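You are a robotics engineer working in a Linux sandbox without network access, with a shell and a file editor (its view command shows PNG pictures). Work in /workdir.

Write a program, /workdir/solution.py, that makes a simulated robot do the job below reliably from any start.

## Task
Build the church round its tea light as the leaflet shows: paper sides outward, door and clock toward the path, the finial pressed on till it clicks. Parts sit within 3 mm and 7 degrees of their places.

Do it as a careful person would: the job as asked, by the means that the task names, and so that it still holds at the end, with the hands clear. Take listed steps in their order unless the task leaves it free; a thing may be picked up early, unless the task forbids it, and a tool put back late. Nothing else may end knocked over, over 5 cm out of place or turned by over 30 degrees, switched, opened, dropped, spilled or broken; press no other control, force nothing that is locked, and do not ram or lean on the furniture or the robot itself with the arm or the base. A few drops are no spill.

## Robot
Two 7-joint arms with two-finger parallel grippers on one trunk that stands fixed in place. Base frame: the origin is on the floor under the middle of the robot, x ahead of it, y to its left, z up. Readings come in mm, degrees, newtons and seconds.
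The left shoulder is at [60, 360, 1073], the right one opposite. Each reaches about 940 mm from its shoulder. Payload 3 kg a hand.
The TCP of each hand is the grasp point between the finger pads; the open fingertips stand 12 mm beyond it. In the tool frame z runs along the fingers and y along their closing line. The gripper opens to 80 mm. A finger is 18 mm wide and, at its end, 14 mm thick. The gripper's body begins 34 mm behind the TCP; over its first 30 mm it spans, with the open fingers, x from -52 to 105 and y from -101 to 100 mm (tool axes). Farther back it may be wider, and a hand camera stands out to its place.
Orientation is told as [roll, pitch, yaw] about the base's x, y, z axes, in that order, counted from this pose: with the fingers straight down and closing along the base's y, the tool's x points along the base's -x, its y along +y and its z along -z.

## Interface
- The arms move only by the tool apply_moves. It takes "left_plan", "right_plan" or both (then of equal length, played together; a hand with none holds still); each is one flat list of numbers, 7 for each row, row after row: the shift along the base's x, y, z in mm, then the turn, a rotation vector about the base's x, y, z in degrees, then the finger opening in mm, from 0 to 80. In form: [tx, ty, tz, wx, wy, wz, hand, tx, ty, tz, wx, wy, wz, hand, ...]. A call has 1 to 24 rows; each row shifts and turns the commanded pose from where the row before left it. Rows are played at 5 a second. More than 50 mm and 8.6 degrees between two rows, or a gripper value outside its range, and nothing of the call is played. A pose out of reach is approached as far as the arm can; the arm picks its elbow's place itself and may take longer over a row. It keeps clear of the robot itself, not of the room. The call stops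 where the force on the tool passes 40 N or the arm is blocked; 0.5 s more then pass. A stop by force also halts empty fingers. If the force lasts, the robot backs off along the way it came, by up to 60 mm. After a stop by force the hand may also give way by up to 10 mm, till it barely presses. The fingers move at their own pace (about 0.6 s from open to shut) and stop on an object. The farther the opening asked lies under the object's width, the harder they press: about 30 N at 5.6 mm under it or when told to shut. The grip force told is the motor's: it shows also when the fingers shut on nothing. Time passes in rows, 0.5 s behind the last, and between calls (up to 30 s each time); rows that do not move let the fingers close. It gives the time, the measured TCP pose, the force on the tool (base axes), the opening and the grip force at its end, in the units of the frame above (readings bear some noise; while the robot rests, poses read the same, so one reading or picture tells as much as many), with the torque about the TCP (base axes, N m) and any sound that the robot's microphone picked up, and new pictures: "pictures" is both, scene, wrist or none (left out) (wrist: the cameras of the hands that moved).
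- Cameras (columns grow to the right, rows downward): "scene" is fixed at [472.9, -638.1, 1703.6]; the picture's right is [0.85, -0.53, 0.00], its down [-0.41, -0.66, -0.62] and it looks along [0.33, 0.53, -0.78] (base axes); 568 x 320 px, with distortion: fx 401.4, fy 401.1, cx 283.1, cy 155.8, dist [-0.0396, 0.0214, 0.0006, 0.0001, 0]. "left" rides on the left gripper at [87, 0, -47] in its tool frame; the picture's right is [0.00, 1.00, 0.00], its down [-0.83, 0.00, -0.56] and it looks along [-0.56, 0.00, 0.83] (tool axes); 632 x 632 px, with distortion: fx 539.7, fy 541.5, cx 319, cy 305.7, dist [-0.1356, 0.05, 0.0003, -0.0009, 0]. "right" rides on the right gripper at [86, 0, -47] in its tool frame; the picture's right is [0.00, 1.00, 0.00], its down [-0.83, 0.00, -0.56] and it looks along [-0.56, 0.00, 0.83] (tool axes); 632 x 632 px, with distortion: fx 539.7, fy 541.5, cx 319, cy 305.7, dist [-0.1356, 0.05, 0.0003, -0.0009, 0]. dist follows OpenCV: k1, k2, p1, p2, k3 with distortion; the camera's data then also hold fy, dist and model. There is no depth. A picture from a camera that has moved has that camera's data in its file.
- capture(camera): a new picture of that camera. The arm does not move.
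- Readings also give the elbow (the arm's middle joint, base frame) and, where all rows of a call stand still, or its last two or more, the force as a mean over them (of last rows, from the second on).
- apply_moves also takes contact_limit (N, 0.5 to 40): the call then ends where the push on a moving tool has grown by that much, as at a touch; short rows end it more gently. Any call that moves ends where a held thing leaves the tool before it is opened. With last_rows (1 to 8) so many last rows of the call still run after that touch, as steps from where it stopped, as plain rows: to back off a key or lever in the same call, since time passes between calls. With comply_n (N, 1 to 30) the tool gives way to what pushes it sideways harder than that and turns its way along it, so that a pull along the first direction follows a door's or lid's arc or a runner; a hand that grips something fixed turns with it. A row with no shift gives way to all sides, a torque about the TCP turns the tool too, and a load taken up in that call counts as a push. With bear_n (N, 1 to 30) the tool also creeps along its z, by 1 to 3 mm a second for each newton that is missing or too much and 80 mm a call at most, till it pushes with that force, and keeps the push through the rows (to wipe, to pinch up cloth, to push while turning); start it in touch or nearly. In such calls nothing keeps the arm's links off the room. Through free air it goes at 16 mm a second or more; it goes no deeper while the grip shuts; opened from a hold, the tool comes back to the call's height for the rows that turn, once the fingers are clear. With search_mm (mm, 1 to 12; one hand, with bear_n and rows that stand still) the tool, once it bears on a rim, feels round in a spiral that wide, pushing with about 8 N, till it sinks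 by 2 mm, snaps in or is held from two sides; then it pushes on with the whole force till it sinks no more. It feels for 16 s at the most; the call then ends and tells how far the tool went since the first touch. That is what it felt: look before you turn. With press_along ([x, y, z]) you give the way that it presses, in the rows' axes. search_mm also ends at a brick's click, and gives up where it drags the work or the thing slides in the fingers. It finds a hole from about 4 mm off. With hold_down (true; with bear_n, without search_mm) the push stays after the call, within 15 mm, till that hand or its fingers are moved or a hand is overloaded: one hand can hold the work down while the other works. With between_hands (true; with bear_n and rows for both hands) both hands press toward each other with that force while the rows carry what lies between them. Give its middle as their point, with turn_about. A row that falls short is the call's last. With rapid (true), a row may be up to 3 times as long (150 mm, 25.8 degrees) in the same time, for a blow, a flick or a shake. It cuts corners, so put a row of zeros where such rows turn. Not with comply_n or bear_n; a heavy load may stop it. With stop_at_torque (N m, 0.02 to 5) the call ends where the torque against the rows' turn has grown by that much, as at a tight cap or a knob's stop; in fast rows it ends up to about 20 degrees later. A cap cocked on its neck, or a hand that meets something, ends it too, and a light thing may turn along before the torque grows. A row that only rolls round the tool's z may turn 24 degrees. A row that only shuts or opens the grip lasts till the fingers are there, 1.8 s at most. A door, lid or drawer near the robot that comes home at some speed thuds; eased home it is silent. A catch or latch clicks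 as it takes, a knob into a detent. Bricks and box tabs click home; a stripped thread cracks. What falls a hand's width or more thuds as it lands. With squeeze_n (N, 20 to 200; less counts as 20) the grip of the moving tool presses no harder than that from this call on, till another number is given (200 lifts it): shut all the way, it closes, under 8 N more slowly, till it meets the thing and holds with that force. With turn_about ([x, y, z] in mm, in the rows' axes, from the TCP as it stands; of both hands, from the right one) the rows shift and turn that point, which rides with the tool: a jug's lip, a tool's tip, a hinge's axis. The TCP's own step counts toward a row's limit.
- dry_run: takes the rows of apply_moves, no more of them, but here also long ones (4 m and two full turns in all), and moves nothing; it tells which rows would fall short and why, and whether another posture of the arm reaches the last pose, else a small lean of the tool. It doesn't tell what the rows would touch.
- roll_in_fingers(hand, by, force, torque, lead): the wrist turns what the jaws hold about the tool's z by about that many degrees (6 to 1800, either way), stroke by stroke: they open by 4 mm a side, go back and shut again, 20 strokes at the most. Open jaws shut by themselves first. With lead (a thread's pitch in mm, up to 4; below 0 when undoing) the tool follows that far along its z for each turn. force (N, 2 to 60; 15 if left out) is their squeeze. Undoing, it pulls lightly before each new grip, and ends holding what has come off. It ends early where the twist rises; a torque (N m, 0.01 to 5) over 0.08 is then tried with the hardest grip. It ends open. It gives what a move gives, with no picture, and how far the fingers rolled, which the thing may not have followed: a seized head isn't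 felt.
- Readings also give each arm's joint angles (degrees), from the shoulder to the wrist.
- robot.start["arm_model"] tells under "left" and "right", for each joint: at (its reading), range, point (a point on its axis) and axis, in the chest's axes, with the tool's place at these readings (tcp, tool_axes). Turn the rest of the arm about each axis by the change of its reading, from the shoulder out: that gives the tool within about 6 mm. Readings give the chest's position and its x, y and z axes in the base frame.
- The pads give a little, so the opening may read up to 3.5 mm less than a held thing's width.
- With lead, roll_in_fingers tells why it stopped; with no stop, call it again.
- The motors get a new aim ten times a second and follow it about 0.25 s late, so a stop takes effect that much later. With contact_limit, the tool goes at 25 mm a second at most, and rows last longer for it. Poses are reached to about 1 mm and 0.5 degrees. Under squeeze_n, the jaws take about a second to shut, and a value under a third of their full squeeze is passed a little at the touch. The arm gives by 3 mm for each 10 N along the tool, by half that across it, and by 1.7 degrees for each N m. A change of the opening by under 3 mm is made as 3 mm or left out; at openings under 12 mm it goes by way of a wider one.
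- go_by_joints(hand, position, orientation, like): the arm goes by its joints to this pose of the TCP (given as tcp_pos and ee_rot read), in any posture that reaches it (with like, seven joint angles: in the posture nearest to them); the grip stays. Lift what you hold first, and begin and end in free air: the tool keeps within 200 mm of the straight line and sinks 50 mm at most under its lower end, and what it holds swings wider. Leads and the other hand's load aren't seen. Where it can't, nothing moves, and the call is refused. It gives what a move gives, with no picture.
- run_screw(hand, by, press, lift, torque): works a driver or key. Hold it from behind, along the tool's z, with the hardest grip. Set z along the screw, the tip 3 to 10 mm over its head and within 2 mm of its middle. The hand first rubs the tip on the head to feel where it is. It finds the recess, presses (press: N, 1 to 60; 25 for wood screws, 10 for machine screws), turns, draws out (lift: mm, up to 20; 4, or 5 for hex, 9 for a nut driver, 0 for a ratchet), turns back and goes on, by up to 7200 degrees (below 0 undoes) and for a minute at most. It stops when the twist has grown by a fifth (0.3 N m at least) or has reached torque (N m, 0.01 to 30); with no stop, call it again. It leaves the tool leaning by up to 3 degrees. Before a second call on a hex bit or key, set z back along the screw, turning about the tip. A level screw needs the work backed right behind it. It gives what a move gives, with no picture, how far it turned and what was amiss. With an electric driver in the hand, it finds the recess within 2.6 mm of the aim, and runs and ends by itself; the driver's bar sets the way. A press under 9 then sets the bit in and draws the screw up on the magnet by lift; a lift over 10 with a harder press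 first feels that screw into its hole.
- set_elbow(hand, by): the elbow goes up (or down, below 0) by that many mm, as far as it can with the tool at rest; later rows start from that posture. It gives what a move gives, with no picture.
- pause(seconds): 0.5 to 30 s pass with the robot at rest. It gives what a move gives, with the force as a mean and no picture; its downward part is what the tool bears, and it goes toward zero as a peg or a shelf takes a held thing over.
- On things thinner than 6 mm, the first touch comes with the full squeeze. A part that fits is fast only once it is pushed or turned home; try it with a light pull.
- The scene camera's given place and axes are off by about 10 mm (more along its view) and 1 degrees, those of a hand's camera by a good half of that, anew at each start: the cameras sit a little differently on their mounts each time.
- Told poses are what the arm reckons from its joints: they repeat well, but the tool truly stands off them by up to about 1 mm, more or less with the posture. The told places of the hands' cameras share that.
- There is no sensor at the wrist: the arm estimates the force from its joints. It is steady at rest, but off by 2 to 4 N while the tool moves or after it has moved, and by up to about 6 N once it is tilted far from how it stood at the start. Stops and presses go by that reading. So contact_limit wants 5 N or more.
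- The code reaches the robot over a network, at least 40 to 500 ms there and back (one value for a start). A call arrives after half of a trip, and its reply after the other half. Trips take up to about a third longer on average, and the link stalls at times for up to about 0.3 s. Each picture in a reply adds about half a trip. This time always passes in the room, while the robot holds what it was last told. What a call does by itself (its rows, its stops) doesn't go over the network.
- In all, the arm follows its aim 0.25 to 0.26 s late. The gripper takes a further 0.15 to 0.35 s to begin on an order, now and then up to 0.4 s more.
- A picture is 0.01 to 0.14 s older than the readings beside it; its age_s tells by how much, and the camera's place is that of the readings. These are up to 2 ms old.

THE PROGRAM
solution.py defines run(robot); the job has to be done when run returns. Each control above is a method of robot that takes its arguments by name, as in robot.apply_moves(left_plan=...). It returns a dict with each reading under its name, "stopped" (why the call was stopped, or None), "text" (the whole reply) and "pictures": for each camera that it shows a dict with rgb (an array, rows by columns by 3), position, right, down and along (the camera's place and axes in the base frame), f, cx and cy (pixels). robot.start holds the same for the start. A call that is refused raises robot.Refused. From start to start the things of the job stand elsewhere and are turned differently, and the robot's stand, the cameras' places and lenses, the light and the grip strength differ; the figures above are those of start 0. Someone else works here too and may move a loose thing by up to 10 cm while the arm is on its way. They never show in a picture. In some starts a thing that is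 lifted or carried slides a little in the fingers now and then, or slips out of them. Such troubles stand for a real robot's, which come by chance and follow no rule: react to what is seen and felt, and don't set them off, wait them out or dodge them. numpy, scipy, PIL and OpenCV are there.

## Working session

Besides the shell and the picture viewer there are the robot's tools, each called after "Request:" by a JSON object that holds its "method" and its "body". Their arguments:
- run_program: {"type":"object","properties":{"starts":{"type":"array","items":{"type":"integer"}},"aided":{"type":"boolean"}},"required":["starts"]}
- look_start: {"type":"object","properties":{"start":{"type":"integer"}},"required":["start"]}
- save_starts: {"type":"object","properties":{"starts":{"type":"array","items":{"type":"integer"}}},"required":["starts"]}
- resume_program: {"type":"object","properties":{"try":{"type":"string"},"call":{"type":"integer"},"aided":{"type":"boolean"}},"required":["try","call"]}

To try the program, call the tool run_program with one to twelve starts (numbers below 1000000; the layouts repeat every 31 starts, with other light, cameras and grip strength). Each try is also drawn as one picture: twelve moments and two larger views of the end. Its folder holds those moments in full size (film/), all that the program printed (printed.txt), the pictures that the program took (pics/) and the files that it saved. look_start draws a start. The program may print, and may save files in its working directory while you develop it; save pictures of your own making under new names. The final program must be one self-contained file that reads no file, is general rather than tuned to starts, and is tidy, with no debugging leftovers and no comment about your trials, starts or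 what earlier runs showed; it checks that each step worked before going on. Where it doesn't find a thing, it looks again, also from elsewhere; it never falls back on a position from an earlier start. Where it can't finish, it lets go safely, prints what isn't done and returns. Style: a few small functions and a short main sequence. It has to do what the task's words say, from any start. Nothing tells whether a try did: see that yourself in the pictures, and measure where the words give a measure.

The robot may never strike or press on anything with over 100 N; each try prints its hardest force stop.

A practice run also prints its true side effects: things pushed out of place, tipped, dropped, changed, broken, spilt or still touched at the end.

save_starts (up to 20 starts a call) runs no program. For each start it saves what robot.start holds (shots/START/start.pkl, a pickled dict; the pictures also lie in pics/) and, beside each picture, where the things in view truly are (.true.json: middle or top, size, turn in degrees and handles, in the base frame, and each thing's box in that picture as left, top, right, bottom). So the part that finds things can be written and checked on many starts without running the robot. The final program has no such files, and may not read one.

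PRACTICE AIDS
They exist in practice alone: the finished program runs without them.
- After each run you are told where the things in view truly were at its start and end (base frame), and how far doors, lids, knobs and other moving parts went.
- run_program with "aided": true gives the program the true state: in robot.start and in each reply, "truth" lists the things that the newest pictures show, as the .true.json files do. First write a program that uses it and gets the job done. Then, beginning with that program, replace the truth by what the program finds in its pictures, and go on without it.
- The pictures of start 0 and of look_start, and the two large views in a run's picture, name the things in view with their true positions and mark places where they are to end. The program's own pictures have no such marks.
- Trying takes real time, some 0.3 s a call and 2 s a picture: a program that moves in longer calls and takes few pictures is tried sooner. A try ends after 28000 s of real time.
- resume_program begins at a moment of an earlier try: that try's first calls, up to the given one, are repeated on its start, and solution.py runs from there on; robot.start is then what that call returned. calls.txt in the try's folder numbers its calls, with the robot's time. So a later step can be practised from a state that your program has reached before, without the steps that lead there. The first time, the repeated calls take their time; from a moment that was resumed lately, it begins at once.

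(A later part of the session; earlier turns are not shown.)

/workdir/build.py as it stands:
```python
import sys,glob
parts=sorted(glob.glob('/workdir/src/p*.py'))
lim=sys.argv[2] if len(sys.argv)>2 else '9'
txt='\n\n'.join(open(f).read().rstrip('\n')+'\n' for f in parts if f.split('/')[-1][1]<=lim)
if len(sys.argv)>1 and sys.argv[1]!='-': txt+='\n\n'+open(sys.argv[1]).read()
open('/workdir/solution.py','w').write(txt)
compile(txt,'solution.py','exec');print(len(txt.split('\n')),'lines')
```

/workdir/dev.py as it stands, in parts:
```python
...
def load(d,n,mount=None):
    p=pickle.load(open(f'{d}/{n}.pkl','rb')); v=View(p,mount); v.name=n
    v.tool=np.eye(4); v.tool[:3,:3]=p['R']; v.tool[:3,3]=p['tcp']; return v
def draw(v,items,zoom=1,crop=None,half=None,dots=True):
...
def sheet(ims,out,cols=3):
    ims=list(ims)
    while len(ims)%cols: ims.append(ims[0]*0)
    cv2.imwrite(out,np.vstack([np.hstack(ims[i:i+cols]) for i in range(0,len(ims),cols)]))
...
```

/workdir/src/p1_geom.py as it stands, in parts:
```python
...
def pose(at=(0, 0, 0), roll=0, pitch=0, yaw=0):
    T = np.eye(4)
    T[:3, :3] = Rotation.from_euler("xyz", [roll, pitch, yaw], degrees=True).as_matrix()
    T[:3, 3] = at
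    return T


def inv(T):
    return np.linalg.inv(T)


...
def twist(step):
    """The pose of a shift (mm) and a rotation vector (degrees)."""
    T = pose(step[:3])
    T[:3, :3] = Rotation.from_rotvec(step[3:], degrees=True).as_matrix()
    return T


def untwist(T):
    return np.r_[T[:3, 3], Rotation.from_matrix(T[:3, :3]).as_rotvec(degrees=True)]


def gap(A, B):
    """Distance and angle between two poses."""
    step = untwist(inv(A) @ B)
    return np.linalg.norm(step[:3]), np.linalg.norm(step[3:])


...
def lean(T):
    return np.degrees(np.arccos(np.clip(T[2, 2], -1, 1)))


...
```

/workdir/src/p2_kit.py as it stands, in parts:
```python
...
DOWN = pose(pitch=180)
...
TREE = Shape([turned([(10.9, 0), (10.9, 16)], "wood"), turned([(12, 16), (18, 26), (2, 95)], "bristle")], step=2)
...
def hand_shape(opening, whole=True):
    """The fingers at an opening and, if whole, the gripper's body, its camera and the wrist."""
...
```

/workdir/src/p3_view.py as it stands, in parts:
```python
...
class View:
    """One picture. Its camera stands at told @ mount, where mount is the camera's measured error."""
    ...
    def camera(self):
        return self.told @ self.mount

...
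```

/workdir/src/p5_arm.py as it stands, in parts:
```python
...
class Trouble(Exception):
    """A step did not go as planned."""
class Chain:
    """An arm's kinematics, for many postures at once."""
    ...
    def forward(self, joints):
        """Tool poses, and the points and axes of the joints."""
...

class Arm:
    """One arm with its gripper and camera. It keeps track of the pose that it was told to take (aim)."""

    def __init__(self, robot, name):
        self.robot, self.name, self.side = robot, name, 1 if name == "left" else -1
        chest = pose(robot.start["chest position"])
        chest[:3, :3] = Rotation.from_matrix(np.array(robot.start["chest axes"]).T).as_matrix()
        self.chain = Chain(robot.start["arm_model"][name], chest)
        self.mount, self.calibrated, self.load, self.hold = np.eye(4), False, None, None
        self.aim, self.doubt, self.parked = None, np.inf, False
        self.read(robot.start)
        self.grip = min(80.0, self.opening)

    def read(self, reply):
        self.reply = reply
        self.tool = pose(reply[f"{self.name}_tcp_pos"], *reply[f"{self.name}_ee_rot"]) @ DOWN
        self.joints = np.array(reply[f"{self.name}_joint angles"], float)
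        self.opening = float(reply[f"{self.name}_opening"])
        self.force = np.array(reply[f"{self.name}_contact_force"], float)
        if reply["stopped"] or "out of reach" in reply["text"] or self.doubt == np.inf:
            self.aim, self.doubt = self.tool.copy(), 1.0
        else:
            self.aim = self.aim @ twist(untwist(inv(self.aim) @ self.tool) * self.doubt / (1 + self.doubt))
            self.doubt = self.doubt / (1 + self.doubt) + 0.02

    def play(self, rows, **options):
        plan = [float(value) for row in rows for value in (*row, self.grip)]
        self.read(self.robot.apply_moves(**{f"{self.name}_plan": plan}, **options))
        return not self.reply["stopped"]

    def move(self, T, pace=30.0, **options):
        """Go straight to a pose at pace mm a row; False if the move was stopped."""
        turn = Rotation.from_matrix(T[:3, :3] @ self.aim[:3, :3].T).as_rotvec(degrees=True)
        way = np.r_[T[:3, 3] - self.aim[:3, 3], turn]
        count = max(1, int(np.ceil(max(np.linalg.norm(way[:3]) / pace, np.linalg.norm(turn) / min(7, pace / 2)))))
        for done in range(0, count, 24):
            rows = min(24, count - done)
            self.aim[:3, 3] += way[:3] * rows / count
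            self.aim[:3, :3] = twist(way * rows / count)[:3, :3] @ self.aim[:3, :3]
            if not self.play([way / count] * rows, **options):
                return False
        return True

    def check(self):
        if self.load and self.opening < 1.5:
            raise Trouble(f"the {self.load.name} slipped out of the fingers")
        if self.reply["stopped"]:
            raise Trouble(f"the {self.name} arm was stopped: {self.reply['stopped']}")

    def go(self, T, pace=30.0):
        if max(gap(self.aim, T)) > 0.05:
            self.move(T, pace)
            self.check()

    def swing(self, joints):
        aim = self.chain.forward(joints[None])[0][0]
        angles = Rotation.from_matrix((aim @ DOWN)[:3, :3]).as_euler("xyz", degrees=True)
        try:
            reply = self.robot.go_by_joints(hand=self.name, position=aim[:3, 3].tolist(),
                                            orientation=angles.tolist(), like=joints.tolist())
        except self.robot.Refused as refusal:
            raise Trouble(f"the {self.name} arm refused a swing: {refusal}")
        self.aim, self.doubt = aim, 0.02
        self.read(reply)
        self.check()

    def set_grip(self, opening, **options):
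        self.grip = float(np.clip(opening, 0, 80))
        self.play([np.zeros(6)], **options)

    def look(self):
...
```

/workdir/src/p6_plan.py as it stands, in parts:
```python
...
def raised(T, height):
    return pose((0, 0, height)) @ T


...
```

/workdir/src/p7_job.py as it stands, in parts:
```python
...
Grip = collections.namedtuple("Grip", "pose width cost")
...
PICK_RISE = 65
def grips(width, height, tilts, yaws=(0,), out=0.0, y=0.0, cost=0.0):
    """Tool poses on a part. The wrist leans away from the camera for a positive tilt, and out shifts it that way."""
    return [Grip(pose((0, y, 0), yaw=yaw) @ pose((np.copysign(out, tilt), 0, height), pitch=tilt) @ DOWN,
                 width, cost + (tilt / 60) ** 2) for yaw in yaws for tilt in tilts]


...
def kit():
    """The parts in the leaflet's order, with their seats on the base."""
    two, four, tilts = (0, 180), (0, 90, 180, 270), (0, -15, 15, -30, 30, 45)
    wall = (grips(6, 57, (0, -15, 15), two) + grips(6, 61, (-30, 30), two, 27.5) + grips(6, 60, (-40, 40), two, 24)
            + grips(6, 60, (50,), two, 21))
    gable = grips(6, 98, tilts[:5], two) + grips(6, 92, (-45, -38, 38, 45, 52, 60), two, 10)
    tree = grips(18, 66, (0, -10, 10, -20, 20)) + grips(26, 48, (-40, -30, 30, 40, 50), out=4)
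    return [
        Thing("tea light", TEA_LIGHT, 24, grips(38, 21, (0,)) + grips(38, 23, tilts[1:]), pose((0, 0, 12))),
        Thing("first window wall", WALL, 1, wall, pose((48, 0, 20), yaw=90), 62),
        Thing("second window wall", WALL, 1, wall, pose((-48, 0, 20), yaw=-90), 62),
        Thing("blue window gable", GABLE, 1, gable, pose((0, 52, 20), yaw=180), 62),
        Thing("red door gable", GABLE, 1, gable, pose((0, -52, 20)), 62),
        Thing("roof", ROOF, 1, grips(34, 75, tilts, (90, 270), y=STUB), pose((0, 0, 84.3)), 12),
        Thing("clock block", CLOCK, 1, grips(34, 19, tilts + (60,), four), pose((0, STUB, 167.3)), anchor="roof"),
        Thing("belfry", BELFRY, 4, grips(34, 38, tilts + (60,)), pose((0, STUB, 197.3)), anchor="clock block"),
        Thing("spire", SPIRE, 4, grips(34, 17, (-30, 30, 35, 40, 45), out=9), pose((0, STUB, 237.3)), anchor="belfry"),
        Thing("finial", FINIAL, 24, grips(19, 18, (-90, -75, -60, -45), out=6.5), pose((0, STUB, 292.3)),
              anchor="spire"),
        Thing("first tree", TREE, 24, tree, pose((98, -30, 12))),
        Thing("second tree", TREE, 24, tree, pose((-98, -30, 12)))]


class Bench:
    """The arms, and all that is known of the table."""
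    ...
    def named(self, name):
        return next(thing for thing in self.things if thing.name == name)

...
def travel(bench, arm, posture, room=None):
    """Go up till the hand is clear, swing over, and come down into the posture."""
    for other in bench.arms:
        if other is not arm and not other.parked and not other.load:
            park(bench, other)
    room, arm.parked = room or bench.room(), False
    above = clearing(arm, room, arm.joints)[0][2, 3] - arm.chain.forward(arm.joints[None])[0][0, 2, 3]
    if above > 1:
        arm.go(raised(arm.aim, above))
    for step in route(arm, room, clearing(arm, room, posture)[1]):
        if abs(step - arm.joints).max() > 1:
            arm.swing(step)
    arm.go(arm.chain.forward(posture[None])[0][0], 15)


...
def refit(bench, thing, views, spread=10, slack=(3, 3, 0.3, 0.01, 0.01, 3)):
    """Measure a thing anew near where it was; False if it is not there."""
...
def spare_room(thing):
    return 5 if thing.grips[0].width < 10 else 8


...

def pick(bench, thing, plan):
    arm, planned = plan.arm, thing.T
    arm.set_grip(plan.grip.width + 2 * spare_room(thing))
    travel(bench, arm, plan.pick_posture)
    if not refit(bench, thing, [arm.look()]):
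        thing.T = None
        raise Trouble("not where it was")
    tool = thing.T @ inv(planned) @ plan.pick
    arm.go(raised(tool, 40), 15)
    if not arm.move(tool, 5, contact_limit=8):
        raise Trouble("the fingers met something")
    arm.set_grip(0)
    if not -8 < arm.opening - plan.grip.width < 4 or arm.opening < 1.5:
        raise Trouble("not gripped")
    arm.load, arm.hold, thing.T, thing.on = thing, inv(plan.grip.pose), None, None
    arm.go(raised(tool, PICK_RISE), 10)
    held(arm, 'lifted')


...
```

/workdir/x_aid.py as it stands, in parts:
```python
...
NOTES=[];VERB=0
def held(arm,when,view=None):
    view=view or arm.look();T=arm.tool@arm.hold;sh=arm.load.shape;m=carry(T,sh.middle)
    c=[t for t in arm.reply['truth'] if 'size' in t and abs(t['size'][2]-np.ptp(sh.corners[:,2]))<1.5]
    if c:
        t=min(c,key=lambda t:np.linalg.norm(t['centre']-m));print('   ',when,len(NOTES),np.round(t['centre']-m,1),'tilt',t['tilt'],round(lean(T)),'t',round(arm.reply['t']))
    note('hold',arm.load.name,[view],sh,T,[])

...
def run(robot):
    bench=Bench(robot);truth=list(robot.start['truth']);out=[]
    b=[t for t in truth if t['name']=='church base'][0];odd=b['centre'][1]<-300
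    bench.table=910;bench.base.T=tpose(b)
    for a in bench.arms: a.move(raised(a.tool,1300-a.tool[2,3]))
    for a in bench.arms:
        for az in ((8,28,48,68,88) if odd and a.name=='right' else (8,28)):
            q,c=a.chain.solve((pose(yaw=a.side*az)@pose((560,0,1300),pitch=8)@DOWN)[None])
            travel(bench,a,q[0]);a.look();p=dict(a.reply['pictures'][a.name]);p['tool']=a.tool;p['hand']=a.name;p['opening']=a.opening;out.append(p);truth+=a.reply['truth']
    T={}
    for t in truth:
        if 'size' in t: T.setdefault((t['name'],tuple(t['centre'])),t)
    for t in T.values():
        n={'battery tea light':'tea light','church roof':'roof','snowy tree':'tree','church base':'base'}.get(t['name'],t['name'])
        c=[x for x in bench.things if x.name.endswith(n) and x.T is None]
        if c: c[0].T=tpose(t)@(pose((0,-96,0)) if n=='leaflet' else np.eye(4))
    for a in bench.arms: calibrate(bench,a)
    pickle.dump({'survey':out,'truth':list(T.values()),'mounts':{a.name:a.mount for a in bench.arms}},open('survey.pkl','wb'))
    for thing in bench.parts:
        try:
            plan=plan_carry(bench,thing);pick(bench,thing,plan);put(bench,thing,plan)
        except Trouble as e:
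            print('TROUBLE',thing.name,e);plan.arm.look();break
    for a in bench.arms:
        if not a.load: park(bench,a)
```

View /workdir/my/a.png

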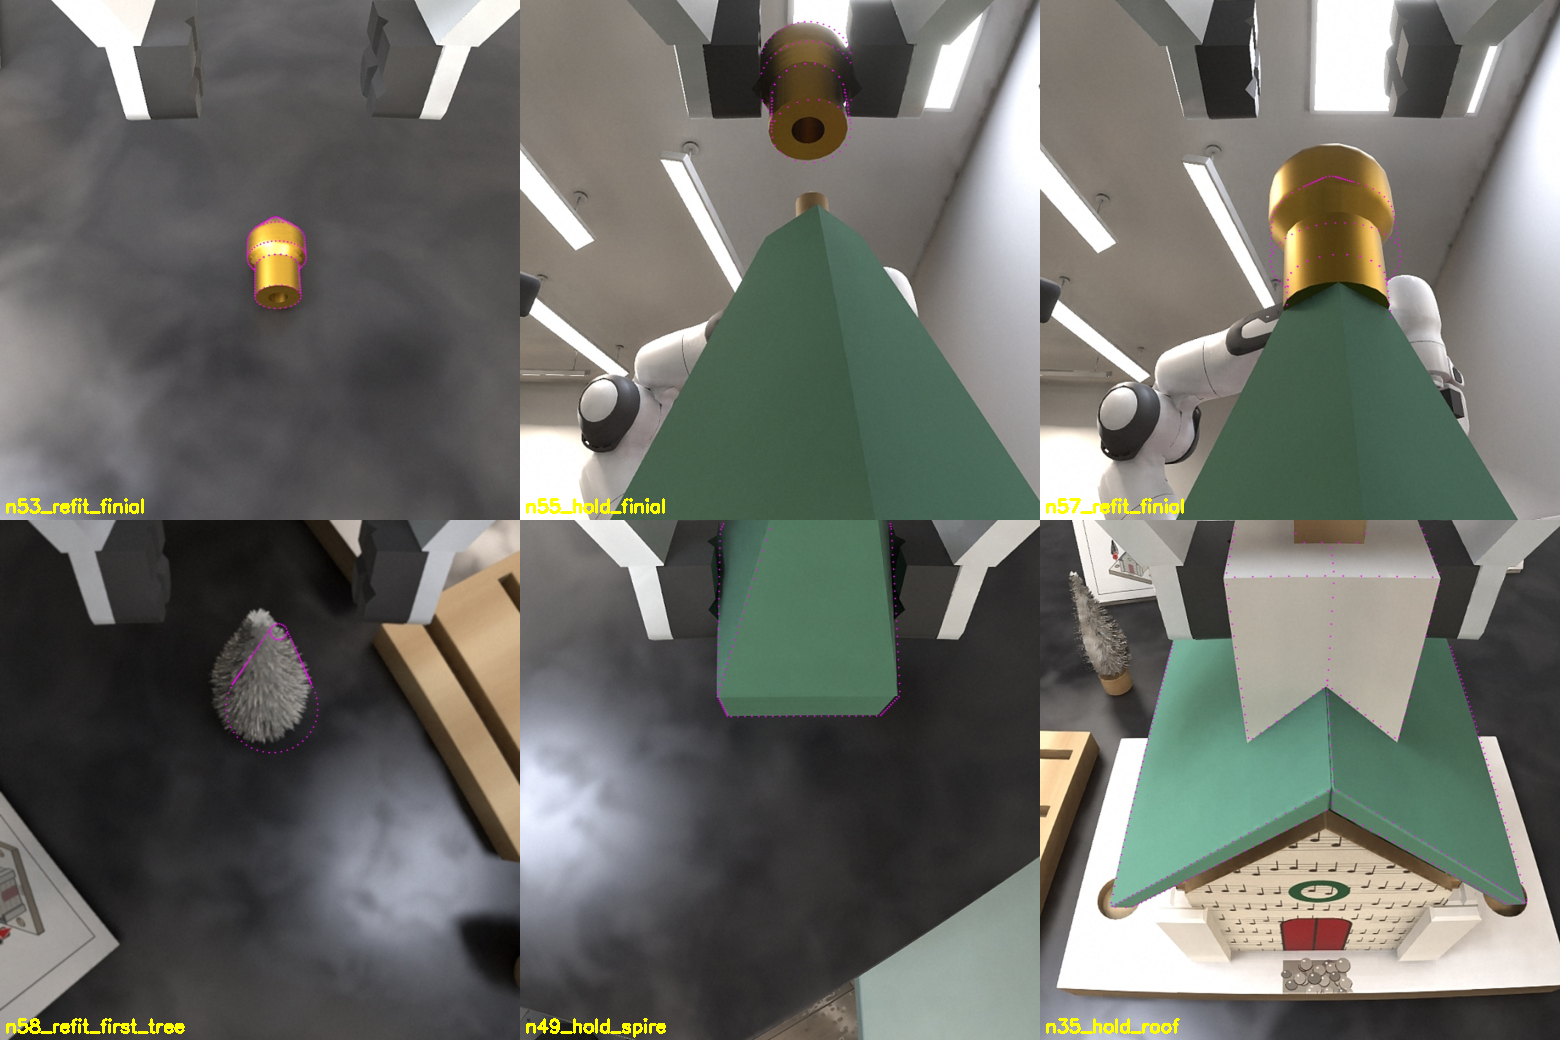

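```bash
cd /workdir; python3 - <<'E'
s=open('src/p5_arm.py').read()
i=s.index('class Arm:')
s=s[:i]+'''class Arm:
    """One arm with its gripper and camera. Its load, if any, stands at tool @ hold."""

    def __init__(self, robot, name):
        self.robot, self.name, self.side = robot, name, 1 if name == "left" else -1
        chest = pose(robot.start["chest position"])
        chest[:3, :3] = Rotation.from_matrix(np.array(robot.start["chest axes"]).T).as_matrix()
        self.chain = Chain(robot.start["arm_model"][name], chest)
        self.mount, self.calibrated, self.parked, self.load, self.hold = np.eye(4), False, False, None, None
        self.read(robot.start)
        self.grip = min(80.0, self.opening)

    def read(self, reply):
        self.reply = reply
        self.tool = pose(reply[f"{self.name}_tcp_pos"], *reply[f"{self.name}_ee_rot"]) @ DOWN
        self.joints = np.array(reply[f"{self.name}_joint angles"], float)
        self.opening = float(reply[f"{self.name}_opening"])
        self.force = np.array(reply[f"{self.name}_contact_force"], float)

    def play(self, rows, **options):
        plan = [float(value) for row in rows for value in (*row, self.grip)]
        self.read(self.robot.apply_moves(**{f"{self.name}_plan": plan}, **options))
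        return not self.reply["stopped"]

    def move(self, T, pace, **options):
        """Go straight to a pose at pace mm a row; False if the move was stopped."""
        turn = Rotation.from_matrix(T[:3, :3] @ self.tool[:3, :3].T).as_rotvec(degrees=True)
        way = np.r_[T[:3, 3] - self.tool[:3, 3], turn]
        count = 1 + int(max(np.linalg.norm(way[:3]) / pace, np.linalg.norm(turn) / min(7, pace / 2)))
        return all(self.play([way / count] * min(24, count - done), **options) for done in range(0, count, 24))

    def check(self):
        if self.load and self.opening < 1.5:
            raise Trouble(f"the {self.load.name} slipped out of the fingers")
        if self.reply["stopped"]:
            raise Trouble(f"the {self.name} arm was stopped: {self.reply['stopped']}")

    def go(self, T, pace=15.0, **options):
        if max(gap(self.tool, T)) > 0.1:
            self.move(T, pace, **options)
            self.check()

    def swing(self, joints):
        tool = self.chain.forward(joints[None])[0][0]
        angles = Rotation.from_matrix((tool @ DOWN)[:3, :3]).as_euler("xyz", degrees=True)
        try:
            self.read(self.robot.go_by_joints(hand=self.name, position=tool[:3, 3].tolist(),
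                                              orientation=angles.tolist(), like=joints.tolist()))
        except self.robot.Refused as refusal:
            raise Trouble(f"the {self.name} arm refused a swing: {refusal}")
        self.check()

    def set_grip(self, opening):
        self.grip = float(np.clip(opening, 0, 80))
        self.play([np.zeros(6)])

    def look(self):
        self.play([np.zeros(6)] * 2, pictures="wrist")
        picture = self.reply["pictures"].get(self.name) or self.robot.capture(camera=self.name)["pictures"][self.name]
        view = View(picture, self.mount)
        view.blinds = [(hand_shape(round(self.opening), False), inv(view.told) @ self.tool)]
        return view
'''
open('src/p5_arm.py','w').write(s)
s=open('src/p7_job.py').read()
s=s.replace("arm.go(raised(arm.aim, above))","arm.go(raised(arm.tool, above))")
s=s.replace("    arm.go(arm.chain.forward(posture[None])[0][0], 15)","    goal = arm.chain.forward(posture[None])[0][0]\n    if gap(arm.tool, goal)[0] > 4:\n        arm.go(goal)")
s=s.replace("grips(38, 21, (0,)) + grips(38, 23, tilts[1:]), pose((0, 0, 12))","grips(38, 21.5, (0,)) + grips(38, 23, tilts[1:]), pose((0, 0, 13))")
s=s.replace("84.3","85").replace("167.3","168").replace("197.3","198").replace("237.3","238").replace("292.3","293").replace("-30, 12)","-30, 13)")
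s=s.replace("tree = grips(18, 66, (0, -10, 10, -20, 20)) + grips(26, 48, (-40, -30, 30, 40, 50), out=4)","tree = grips(26, 66, (0, -10, 10, -20)) + grips(32, 48, (-40, -30), out=4)")
i=s.index("def pick(")
s=s[:i]+'''def seated_hold(tool, T, grip):
    """How a part that stood at T sits in the fingers once they have squared it between them."""
    stray = untwist(inv(tool) @ T @ grip.pose)
    return twist(stray * [1, 0, 1, 0, 1, 0]) @ inv(grip.pose)


def pick(bench, thing, plan):
    arm, planned = plan.arm, thing.T
    arm.set_grip(plan.grip.width + 2 * spare_room(thing))
    travel(bench, arm, plan.pick_posture)
    view = arm.look()
    keep("pick", arm, thing, bench)
    if thing.shape is not TREE and not refit(bench, thing, [view]):
        thing.T = None
        raise Trouble("not where it was")
    tool = thing.T @ inv(planned) @ plan.pick
    arm.go(raised(tool, 45))
    for height in (6, 0):
        if not arm.move(raised(tool, height), 5, contact_limit=8):
            raise Trouble("the fingers met something")
    arm.set_grip(0)
    print("  grip", arm.opening, untwist(inv(tool) @ arm.tool).round(1))
    if not -14 < arm.opening - plan.grip.width < 4 or arm.opening < 1.5:
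        raise Trouble("not gripped")
    arm.load, arm.hold = thing, seated_hold(arm.tool, thing.T, Grip(inv(planned) @ plan.pick, 0, 0))
    arm.hold = arm.hold @ inv(planned) @ plan.pick @ inv(plan.grip.pose)
    thing.T, thing.on = None, None
    held(arm, "gripped", None, bench)
    arm.go(raised(tool, PICK_RISE), 10)


def put(bench, thing, plan):
    arm, anchor = plan.arm, bench.named(thing.anchor)
    travel(bench, arm, plan.put_posture)
    seat = inv(anchor.T) @ plan.put @ inv(plan.grip.pose)
    view = arm.look()
    held(arm, 'hover', view, bench)
    view.blinds.append((thing.shape, inv(view.told) @ arm.tool @ arm.hold))
    if not refit(bench, anchor, [view], 4):
        raise Trouble("the church is not where it was")
    tool = anchor.T @ seat @ inv(arm.hold)
    for height in (9, 5, 3):
        arm.go(raised(tool, thing.depth + height), 5)
        print("  e", (arm.tool @ arm.hold - raised(anchor.T @ seat, thing.depth + height))[:2, 3].round(1))
    arm.move(raised(tool, -2), 3, contact_limit=6)
    for _ in range(4):
        short = arm.tool[2, 3] - tool[2, 3]
        print("  down", (arm.tool[:3, 3] - tool[:3, 3]).round(1), arm.force, bool(arm.reply["stopped"]))
        if short < 2:
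            break
        arm.move(raised(arm.tool, -short - 2), 2, contact_limit=8)
    if thing.name == "finial":
        arm.play([np.zeros(6)] * 3, squeeze_n=60)
        print("  squeeze", arm.reply[arm.name + "_grip_force"])
        for _ in range(10):
            arm.move(raised(arm.tool, -1.5), 1)
            print("  press", (arm.tool[2, 3] - tool[2, 3]).round(1), arm.force[2], arm.reply.get("heard"))
            if "heard" in arm.reply or abs(arm.force[2]) > 28:
                break
        arm.move(raised(arm.tool, 3), 2)
    thing.T, thing.on, arm.load = anchor.T @ seat, bench.base, None
    arm.set_grip(arm.opening + 9)
    arm.go(raised(arm.tool, 45), 10)
    arm.look()
    keep("placed", arm, thing, bench)
    thing.done = True
'''
open('src/p7_job.py','w').write(s)
s=open('x_aid.py').read()
s=s.replace("def held(arm,when,view=None):","""KEPT=[]
def keep(when,arm,thing,bench):
    KEPT.append(dict(when=when,name=thing.name,pic=arm.reply['pictures'][arm.name],tool=arm.tool,hold=arm.hold,mount=arm.mount.copy(),opening=arm.opening,truth=arm.reply.get('truth'),
        things=[(t.name,None if t.T is None else t.T.copy()) for t in bench.things]))
class Logged:
    def __init__(s,r): s.r=r;s.start=r.start;s.Refused=r.Refused;s.f=open('moves.txt','w',buffering=1);s.n=0
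    def __getattr__(s,k):
        def call(**a):
            r=getattr(s.r,k)(**a);s.n+=1;h=a.get('hand') or a.get('camera') or ('left' if 'left_plan' in a else 'right')
            print(s.n,k[:5],h,r.get('t'),r.get(h+'_tcp_pos'),r.get(h+'_joint angles'),np.round(a.get('like',[]),0),r.get(h+'_opening'),r.get(h+'_contact_force'),r.get('heard',''),(r['stopped'] or '')[:90],file=s.f);return r
        return call
def held(arm,when,view,bench):""")
s=s.replace("view=view or arm.look();","view=view or arm.look();keep(when,arm,arm.load,bench);")
s=s.replace("print('   ',when,len(NOTES),np.round(t['centre']-m,1),'tilt',t['tilt'],round(lean(T)),'t',round(arm.reply['t']))","\n        if abs(t['centre']-m).max()>1.8 or abs(t['tilt']-lean(T))>1.2: print('    SLID',when,len(NOTES),np.round(t['centre']-m,1),'tilt',t['tilt'],round(lean(T)),'t',round(arm.reply['t']))").replace(";\n        if abs(t['c","\n        if abs(t['c")
s=s.replace("    bench=Bench(robot)","    robot=Logged(robot);bench=Bench(robot)")
s=s.replace("plan.arm.look();break","""a=plan.arm
            if a.load or a.grip==0: break""")
s=s.replace("    for a in bench.arms:\n        if not a.load","    pickle.dump(KEPT,open('kept.pkl','wb'))\n    for a in bench.arms:\n        if not a.load")
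open('x_aid.py','w').write(s)
E
cat > lg.sh <<'E'
for d in "$@"; do echo "== $d"; sed 's/  */ /g; s/\[ /[/g; s/ \]/]/g' runs/$d/log.txt | cut -c1-200 | awk '/^ /{printf "%s |",$0;next}{printf "\n%s |",$0}'; echo; done
E
python3 build.py x_aid.py
```

```text
970 lines
```

Request:
{"method": "run_program", "body": {"starts": [2,3], "aided": true}}

```text
start 2: the program crashed; ended at 0 s after 0 calls; force stops 0; side effects: none; picture: runs/011_start2/film.png
truly, at the start (base frame, mm): church base middle [652.0, -32.0, 951.0], turned -90.0 degrees; battery tea light middle [707.0, -375.0, 928.0], turned 99.0 degrees; window wall middle [593.0, 178.0, 949.0], turned -93.0 degrees; window wall middle [635.0, 175.0, 949.0], turned -93.0 degrees; red door gable middle [677.0, 173.0, 975.0], turned -93.0 degrees; blue window gable middle [719.0, 171.0, 975.0], turned -93.0 degrees; church roof middle [748.0, -209.0, 955.0], turned -71.0 degrees; clock block middle [559.0, -210.0, 929.0], turned -61.0 degrees; belfry middle [575.0, -284.0, 934.0], turned 117.0 degrees; spire middle [660.0, -319.0, 941.0], turned 104.0 degrees; snowy tree middle [796.0, 113.0, 957.0], turned -48.0 degrees; snowy tree middle [754.0, 278.0, 957.0], turned -147.0 degrees; finial middle [817.0, -359.0, 919.0], turned -12.0 degrees; wall holder middle [656.0, 174.0, 919.0], turned -93.0 degrees; house ornament middle [551.0, 354.0, 919.0], turned -40.0 degrees
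truly, at the end (base frame, mm): church base middle [652.0, -32.0, 951.0], turned -90.0 degrees; battery tea light middle [707.0, -375.0, 928.0], turned 99.0 degrees; window wall middle [593.0, 178.0, 949.0], turned -93.0 degrees; window wall middle [635.0, 175.0, 949.0], turned -93.0 degrees; red door gable middle [677.0, 173.0, 975.0], turned -93.0 degrees; blue window gable middle [719.0, 171.0, 975.0], turned -93.0 degrees; church roof middle [748.0, -209.0, 955.0], turned -71.0 degrees; clock block middle [559.0, -210.0, 929.0], turned -61.0 degrees; belfry middle [575.0, -284.0, 934.0], turned 117.0 degrees; spire middle [660.0, -319.0, 941.0], turned 104.0 degrees; snowy tree middle [796.0, 113.0, 957.0], turned -48.0 degrees; snowy tree middle [754.0, 278.0, 957.0], turned -147.0 degrees; finial middle [817.0, -359.0, 919.0], turned -12.0 degrees; wall holder middle [656.0, 174.0, 919.0], turned -93.0 degrees; house ornament middle [551.0, 354.0, 919.0], turned -40.0 degrees
Traceback (most recent call last):
  File "solution.py", line 947, in run
    for a in bench.arms: a.move(raised(a.tool,1300-a.tool[2,3]))
                         ~~~~~~^^^^^^^^^^^^^^^^^^^^^^^^^^^^^^^^^
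TypeError: Arm.move() missing 1 required positional argument: 'pace'

start 3: the program crashed; ended at 0 s after 0 calls; force stops 0; side effects: none; picture: runs/011_start3/film.png
truly, at the start (base frame, mm): church base middle [652.0, -32.0, 951.0], turned -90.0 degrees; battery tea light middle [743.0, -458.0, 928.0], turned 88.0 degrees; window wall middle [591.0, 185.0, 949.0], turned -90.0 degrees; window wall middle [633.0, 185.0, 949.0], turned -90.0 degrees; red door gable middle [675.0, 185.0, 975.0], turned -90.0 degrees; blue window gable middle [717.0, 186.0, 975.0], turned -90.0 degrees; church roof middle [728.0, -244.0, 955.0], turned -81.0 degrees; clock block middle [587.0, -275.0, 929.0], turned -82.0 degrees; belfry middle [595.0, -345.0, 934.0], turned -95.0 degrees; spire middle [820.0, -399.0, 941.0], turned 42.0 degrees; snowy tree middle [785.0, 383.0, 957.0], turned 137.0 degrees; snowy tree middle [791.0, 115.0, 957.0], turned -77.0 degrees; finial middle [662.0, -443.0, 919.0], turned -178.0 degrees; wall holder middle [654.0, 185.0, 919.0], turned -90.0 degrees
truly, at the end (base frame, mm): church base middle [652.0, -32.0, 951.0], turned -90.0 degrees; battery tea light middle [743.0, -458.0, 928.0], turned 88.0 degrees; window wall middle [591.0, 185.0, 949.0], turned -90.0 degrees; window wall middle [633.0, 185.0, 949.0], turned -90.0 degrees; red door gable middle [675.0, 185.0, 975.0], turned -90.0 degrees; blue window gable middle [717.0, 186.0, 975.0], turned -90.0 degrees; church roof middle [728.0, -244.0, 955.0], turned -81.0 degrees; clock block middle [587.0, -275.0, 929.0], turned -82.0 degrees; belfry middle [595.0, -345.0, 934.0], turned -95.0 degrees; spire middle [820.0, -399.0, 941.0], turned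 42.0 degrees; snowy tree middle [785.0, 383.0, 957.0], turned 137.0 degrees; snowy tree middle [791.0, 115.0, 957.0], turned -77.0 degrees; finial middle [662.0, -443.0, 919.0], turned -178.0 degrees; wall holder middle [654.0, 185.0, 919.0], turned -90.0 degrees
Traceback (most recent call last):
  File "solution.py", line 947, in run
    for a in bench.arms: a.move(raised(a.tool,1300-a.tool[2,3]))
                         ~~~~~~^^^^^^^^^^^^^^^^^^^^^^^^^^^^^^^^^
TypeError: Arm.move() missing 1 required positional argument: 'pace'
```

```bash
cd /workdir; sh lg.sh 011_start2 011_start3
```

```text
== 011_start2

== 011_start3
```

```bash
cd /workdir; sed -i 's/a.move(raised(a.tool,1300-a.tool\[2,3\]))/a.go(raised(a.tool,1300-a.tool[2,3]),30)/' x_aid.py; python3 build.py x_aid.py; python3 -m pyflakes solution.py | head -3; python3 -m pylint --version
```

```text
970 lines
python3.13: No module named pyflakes
python3.13: No module named pylint
```

Request:
{"method": "run_program", "body": {"starts": [2,3], "aided": true}}

```text
start 2: the program ran to its end; ended at 472 s after 298 calls; force stops 0; side effects: church tree0 is still touched; picture: runs/012_start2/film.png
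truly, at the start (base frame, mm): church base middle [652.0, -32.0, 951.0], turned -90.0 degrees; battery tea light middle [707.0, -375.0, 928.0], turned 99.0 degrees; window wall middle [593.0, 178.0, 949.0], turned -93.0 degrees; window wall middle [635.0, 175.0, 949.0], turned -93.0 degrees; red door gable middle [677.0, 173.0, 975.0], turned -93.0 degrees; blue window gable middle [719.0, 171.0, 975.0], turned -93.0 degrees; church roof middle [748.0, -209.0, 955.0], turned -71.0 degrees; clock block middle [559.0, -210.0, 929.0], turned -61.0 degrees; belfry middle [575.0, -284.0, 934.0], turned 117.0 degrees; spire middle [660.0, -319.0, 941.0], turned 104.0 degrees; snowy tree middle [796.0, 113.0, 957.0], turned -48.0 degrees; snowy tree middle [754.0, 278.0, 957.0], turned -147.0 degrees; finial middle [817.0, -359.0, 919.0], turned -12.0 degrees; wall holder middle [656.0, 174.0, 919.0], turned -93.0 degrees; house ornament middle [551.0, 354.0, 919.0], turned -40.0 degrees
truly, at the end (base frame, mm): church base middle [652.0, -32.0, 951.0], turned -90.0 degrees; red door gable middle [600.0, -31.0, 989.0], turned -90.0 degrees; church roof middle [651.0, -31.0, 1040.0], turned -90.0 degrees; clock block middle [625.0, -31.0, 1097.0], turned -89.0 degrees; belfry middle [625.0, -31.0, 1132.0], turned 1.0 degrees; spire middle [625.0, -31.0, 1179.0], turned -89.0 degrees; snowy tree middle [800.0, 107.0, 958.0], turned -33.0 degrees; finial middle [625.0, -31.0, 1218.0], turned -48.0 degrees; wall holder middle [656.0, 174.0, 919.0], turned -93.0 degrees; leaflet middle [1027.0, -29.0, 1043.0], turned -82.0 degrees; house ornament middle [551.0, 354.0, 919.0], turned -40.0 degrees; glitter tin middle [620.0, 422.0, 919.0], turned -45.0 degrees; trims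 box middle [664.0, 509.0, 919.0], turned 41.0 degrees
truly, parts that move: red mailer front wall turns from 90 (shut) to 0 (open) degrees: 0 at the start, 0 to 0 on the way, 0 at the end; red mailer back wall turns from 90 (shut) to 0 (open) degrees: -0 at the start, -0 to -0 on the way, -0 at the end; red mailer right front ear turns from 90 (shut) to 0 (open) degrees: -0 at the start, -0 to -0 on the way, -0 at the end; red mailer right inner wall turns from 90 (shut) to 0 (open) degrees: 0 at the start, 0 to 0 on the way, 0 at the end; red mailer right back ear turns from 90 (shut) to 0 (open) degrees: 0 at the start, 0 to 0 on the way, 0 at the end; red mailer right lid wing turns from 90 (shut) to 0 (open) degrees: 0 at the start, 0 to 0 on the way, 0 at the end

start 3: the program ran to its end; ended at 454 s after 265 calls; force stops 0; side effects: church finial is still touched; picture: runs/012_start3/film.png
truly, at the start (base frame, mm): church base middle [652.0, -32.0, 951.0], turned -90.0 degrees; battery tea light middle [743.0, -458.0, 928.0], turned 88.0 degrees; window wall middle [591.0, 185.0, 949.0], turned -90.0 degrees; window wall middle [633.0, 185.0, 949.0], turned -90.0 degrees; red door gable middle [675.0, 185.0, 975.0], turned -90.0 degrees; blue window gable middle [717.0, 186.0, 975.0], turned -90.0 degrees; church roof middle [728.0, -244.0, 955.0], turned -81.0 degrees; clock block middle [587.0, -275.0, 929.0], turned -82.0 degrees; belfry middle [595.0, -345.0, 934.0], turned -95.0 degrees; spire middle [820.0, -399.0, 941.0], turned 42.0 degrees; snowy tree middle [785.0, 383.0, 957.0], turned 137.0 degrees; snowy tree middle [791.0, 115.0, 957.0], turned -77.0 degrees; finial middle [662.0, -443.0, 919.0], turned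 -178.0 degrees; wall holder middle [654.0, 185.0, 919.0], turned -90.0 degrees
truly, at the end (base frame, mm): church base middle [652.0, -32.0, 951.0], turned -90.0 degrees; battery tea light middle [653.0, -32.0, 941.0], turned -135.0 degrees; window wall middle [652.0, -80.0, 963.0], turned 0.0 degrees; window wall middle [653.0, 16.0, 963.0], turned -180.0 degrees; red door gable middle [600.0, -32.0, 989.0], turned -90.0 degrees; blue window gable middle [704.0, -32.0, 989.0], turned 90.0 degrees; church roof middle [653.0, -32.0, 1040.0], turned -90.0 degrees; clock block middle [628.0, -32.0, 1097.0], turned -90.0 degrees; belfry middle [628.0, -32.0, 1132.0], turned -91.0 degrees; spire middle [628.0, -32.0, 1179.0], turned 90.0 degrees; snowy tree middle [785.0, 383.0, 957.0], turned 137.0 degrees; snowy tree middle [791.0, 115.0, 957.0], turned -77.0 degrees; finial middle [742.0, -185.0, 1112.0], turned -78.0 degrees; leaflet middle [1025.0, -17.0, 1043.0], turned -100.0 degrees; red mailer right front ear middle [409.0, 475.0, 911.0], turned to -0.0 degrees (shut 90.0, open 0.0); red mailer right outer wall middle [480.0, 527.0, 911.0], turned to -0.0 degrees (shut 90.0, open 0.0)
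truly, parts that move: red mailer right inner wall turns from 90 (shut) to 0 (open) degrees: 0 at the start, 0 to 0 on the way, 0 at the end; red mailer right front ear turns from 90 (shut) to 0 (open) degrees: -0 at the start, -0 to -0 on the way, -0 at the end; red mailer right outer wall turns from 90 (shut) to 0 (open) degrees: -0 at the start, -0 to -0 on the way, -0 at the end; red mailer right wall top turns from 90 (shut) to 0 (open) degrees: 0 at the start, 0 to 0 on the way, 0 at the end; red mailer front wall turns from 90 (shut) to 0 (open) degrees: 0 at the start, 0 to 0 on the way, 0 at the end
```

```bash
cd /workdir; sh lg.sh 012_start2 012_start3
```

```text
== 012_start2

mount right [5.69 2.29 4.41 0.11 0.2 0.37 -0.14 -1.27 0.25 -0.03] 0.25 |
mount left [-0.03 -2.25 1.39 -0.15 0.49 -0.19 -0.63 0.58 -0.12 -0.] 0.42 |
tea light right cost 0.0 tilt 0 | grip 36.5 [-0.7 0.5 -0.2 0.2 0.3 0.1] | e [-0.5 0.3] | e [0.3 0.5] | e [-0.4 -0.7] | down [0.7 -0.3 -0.2] [-0.5 -2.7 2.7] False |
first window wall left cost 1.25 tilt 30 | grip 5.6 [0.4 -0.9 0. -0.3 -0.4 0.1] | e [0.3 -0.8] | e [-0.4 0.8] | e [-0.1 -0.6] | down [0.2 -0. -0.2] [-1.9 1.6 2.1] False |
second window wall left cost 1.88 tilt 30 | grip 5.6 [-0. -0.3 0.2 -0.4 0.2 0.2] | e [-0.4 -0.6] | e [-0.5 0.8] | e [0.7 -0.4] | down [0.7 -0.2 -0.] [-1.4 1.8 0.9] False |
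blue window gable left cost 0.35 tilt 0 | grip 5.6 [-0.5 0.2 -0.8 0.1 0.2 -0.2] | e [-1.2 0.6] | e [0.9 -0.8] | e [-0.4 0.5] | down [0.1 0.2 -0.7] [-0.9 0. 2.9] False |
red door gable left cost 0.0 tilt 0 | grip 5.6 [-0.6 -0.1 0.3 -0.1 0.2 0.1] | e [0. 0.4] | e [0.1 0.2] | e [-1.1 -0.4] | down [0.5 -0.2 -0.4] [-0.6 -0.1 0.1] True |
roof right cost 0.0 tilt 0 | grip 33.8 [-0.3 -0.3 -0.2 -0. 0.2 0.] | e [-1.1 0.3] | e [0.4 -0.2] | e [-0. 0.1] | down [-0.4 -0.1 -0.2] [0.6 -2.8 3.3] False |
clock block left cost 0.0 tilt 0 | grip 33.7 [-0.1 -0. -0. 0.2 0. -0.2] | e [-0.5 0.1] | e [0.4 -0.3] | e [-0.2 0.2] | down [0.1 -0.3 -0.7] [-0.9 1.3 4.] False |
belfry right cost 0.0 tilt 0 | grip 33.1 [-0.3 -0.2 -0.6 0.2 -0. -0.4] | e [-0.3 -0.1] | e [-0.3 -0.2] | e [0.5 0.2] | down [0.1 0. -0.6] [0.6 -1.6 4.5] False |
spire right cost 1.72 tilt 30 | grip 33.5 [-0. -0.4 -0.1 0.1 -0. -0.3] | e [-0.2 -0.3] | e [-0.4 0.8] | e [0.6 -0.3] | down [0.2 0.2 -0.3] [2.1 -1.3 3.1] False |
finial right cost 3.01 tilt 90 | grip 17.4 [-0.1 -0.1 0.4 0.2 -0.2 -0.3] | e [-0.4 0.1] | e [0.5 0.6] | e [0.1 -0.8] | down [-0.5 0.9 0.3] [0.5 -8.8 3.2] True | squeeze 28.8 | press 0.1 6.6 None | press 0.2 9.4 None | press -0.3 12.9 None | press -0.4 15.0 None | press -1.4 16.1 snap |
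first tree left cost 0.82 tilt 20 | grip 26.0 [-1.4 0. -2.7 0.1 0.2 0.1] |
TROUBLE first tree the first tree slipped out of the fingers |
== 012_start3

mount right [0.14 -2.98 -3.9 -0.3 0.05 0.07 -0.46 0.28 1.06 0.09] 0.7 |
mount left [0.33 9.39 -2.94 0.14 -0.16 0.01 -0.78 -0.41 -0.45 0.05] 0.77 |
tea light right cost 0.0 tilt 0 | grip 36.8 [0. 0.1 -0.4 0. 0.4 -0.4] | e [0.1 0.1] | e [0.1 -0.1] | e [-0.1 0.5] | down [0.2 0.4 5.6] [0.2 -1.5 3.1] True | down [-0.1 0.5 5.2] [0.5 -1.4 2.4] True | down [-0.3 0.1 -0.4] [1. -0.6 4.] False |
first window wall left cost 1.26 tilt 30 | grip 5.5 [0.4 0. -0.2 -0. -0.3 -0.2] | e [0.5 0.] | e [-0.4 -0.5] | e [-0.4 -0.3] | down [0.5 -0.1 -0.7] [-1.3 -1.4 1.9] False |
second window wall left cost 2.57 tilt 30 | grip 5.5 [0.3 -0. 0. -0.1 -0.4 0.1] | e [-0.2 0.2] | e [-0.4 0.1] | e [1.1 -0.6] | down [0.1 0.1 57.] [-0.9 -1.3 -0.8] True | down [0.2 -0. -0.7] [-0.7 -1.8 2.8] False |
blue window gable left cost 0.54 tilt 0 | grip 5.5 [0. -0.2 -0.1 0. 0. 0.1] | e [-0.5 -0.] | e [0.4 0.3] | e [-0.5 -0.5] | down [-0.1 -0.2 -0.2] [0.2 -1.3 3.6] False |
red door gable left cost 0.0 tilt 0 | grip 5.5 [-0. -0.5 0.1 -0. 0.2 -0.1] | e [0.2 -0.2] | e [0.1 -0.3] | e [0.1 -0.3] | down [0.2 -0.3 -0.1] [-0.8 -1.2 3.2] False |
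roof right cost 0.0 tilt 0 | grip 33.9 [0.7 -0.4 0. 0. -0.1 0.2] | e [-0.1 -0.8] | e [0.1 0.9] | e [-0.7 -0.8] | down [0.1 -0.4 0.1] [1. -1.7 6.3] False |
clock block right cost 0.0 tilt 0 | grip 33.6 [0.3 -0.2 -1. -0.1 -0.1 0.3] | e [-0.1 0.4] | e [0.2 -0.7] | e [-0.7 0.6] | down [-0.1 0.2 -0.9] [1.5 -2. 5.1] True |
belfry right cost 0.0 tilt 0 | grip 33.1 [-0.4 0.1 -0.9 -0.3 0.1 -0.1] | e [0.2 0.2] | e [0.2 -0.] | e [0.3 -0.1] | down [0.3 -0.2 5.9] [2.2 -2. 3.2] True | down [-0.1 0.1 -0.8] [1.5 -2.1 6.5] False |
spire right cost 1.15 tilt 30 | grip 33.6 [-0.1 0.5 0.5 0. -0.2 0.1] | e [0. -0.7] | e [-0.1 0.1] | e [-0.4 -0.1] | down [0.2 -0.2 -0.9] [4.2 -0.7 4.2] False |
finial right cost 3.88 tilt 90 | grip 17.4 [0.1 -0.5 -0.1 0.1 0.1 -0.2] |
TROUBLE finial the right arm refused a swing: it found no way there; nothing moved |
```

```bash
cd /workdir; tail -8 runs/012_start3/moves.txt | sed 's/  */ /g' | cut -c1-230; echo; tail -9 runs/012_start2/moves.txt | sed 's/  */ /g'| cut -c1-330; cat > t7.py <<'E'
from dev import *
ML=pickle.load(open('my/ML.pkl','rb'))
v=load('runs/005_start0','tree_0',ML)
K=pickle.load(open('runs/012_start2/kept.pkl','rb'))
ims=[draw(v,[(TREE,pose((x,y,910)))],3.5,[x,y,957],300) for x,y in((682,354),(753,300))]
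for k in K[-2:]:
    w=View(k['pic'],k['mount']);ims.append(cv2.resize(draw(w,[(TREE,pose((796,113,910)))],1.5),(600,600)))
sheet(ims,'my/a.png',2)
E
python3 t7.py
```

```text
257 apply right 441.2 [658.7, -443.2, 990.4] [-11.7, 12.7, 3.8, 115.4, -0.2, 48.1, -189.7] [] 34.5 [2.0, -1.0, 2.6] 
258 apply right 442.6 [657.8, -443.8, 970.1] [-11.9, 14.1, 3.9, 116.9, -0.2, 44.8, -189.9] [] 34.5 [2.8, -0.3, 3.4] 
259 apply right 444.9 [658.1, -443.8, 932.3] [-11.7, 17.6, 3.7, 117.9, -1.0, 40.6, -188.8] [] 34.5 [1.8, -1.4, 2.2] 
260 apply right 446.1 [658.0, -443.1, 925.4] [-12.0, 18.3, 4.0, 118.2, -0.6, 39.5, -189.6] [] 34.5 [2.4, -1.5, 3.8] 
261 apply right 447.4 [657.9, -443.3, 925.5] [-12.0, 18.3, 4.0, 118.2, -0.7, 39.6, -189.5] [] 17.4 [2.2, -1.9, 3.9] 
262 apply right 448.5 [657.9, -443.3, 925.5] [-12.0, 18.3, 4.0, 118.2, -0.7, 39.6, -189.5] [] 17.4 [2.4, -1.7, 4.0] 
263 apply right 450.7 [657.6, -444.2, 990.2] [-12.5, 12.5, 4.5, 115.8, -0.2, 47.8, -189.8] [] 17.4 [2.8, -0.8, 1.4] 
264 go_by right 453.4 [740.3, -186.2, 1118.7] [-4.1, 31.6, 9.0, 74.2, 42.4, 84.9, -134.9] [ -3. 31. 7. 74. 43. 85. -136.] 17.4 [-0.8, -3.8, 1.6] 

290 apply left 461.8 [796.3, 112.8, 1041.0] [21.7, 33.3, -3.0, 81.3, -5.2, 46.5, 19.4] [] 42.6 [-1.9, 1.3, -0.9] 
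291 apply left 462.9 [795.3, 112.4, 1021.3] [22.0, 34.0, -3.2, 83.4, -5.7, 43.3, 20.0] [] 42.6 [-0.5, 1.2, -1.1] 
292 apply left 465.1 [796.1, 113.7, 981.8] [21.9, 36.6, -3.3, 84.9, -5.8, 39.5, 20.6] [] 42.6 [0.2, 0.5, 0.1] 
293 apply left 466.1 [796.5, 112.7, 976.0] [21.9, 37.1, -3.3, 84.9, -5.8, 39.0, 20.8] [] 42.6 [-0.8, 0.4, -1.2] 
294 apply left 467.7 [796.4, 113.0, 979.0] [21.7, 37.0, -3.1, 84.6, -5.6, 39.5, 20.2] [] 26.0 [-2.3, 1.3, 3.5] 
295 apply left 468.7 [796.4, 113.0, 979.0] [21.7, 37.0, -3.1, 84.6, -5.6, 39.5, 20.2] [] 26.0 [-2.2, 1.3, 3.5] 
296 apply left 470.1 [795.8, 113.7, 1016.0] [21.6, 34.6, -2.9, 82.9, -5.5, 43.8, 19.6] [] 0.0 [-0.2, 2.7, 0.6] stopped in row 5 (left hand): the held thing left the tool; the commanded pose is now the 
297 go_by right 471.2 [329.8, -520.1, 1300.0] [-32.1, -40.3, 0.8, 121.6, 0.7, 98.7, -31.3] [-31. -40. 0. 122. 0. 99. -31.] 26.4 [0.7, -2.5, 0.9] 
298 go_by right 472.0 [329.8, -520.1, 1300.0] [-32.1, -40.3, 0.8, 121.6, 0.7, 98.7, -31.3] [-31. -40. 0. 122. 0. 99. -31.] 26.4 [0.6, -2.5, 1.0] 
```

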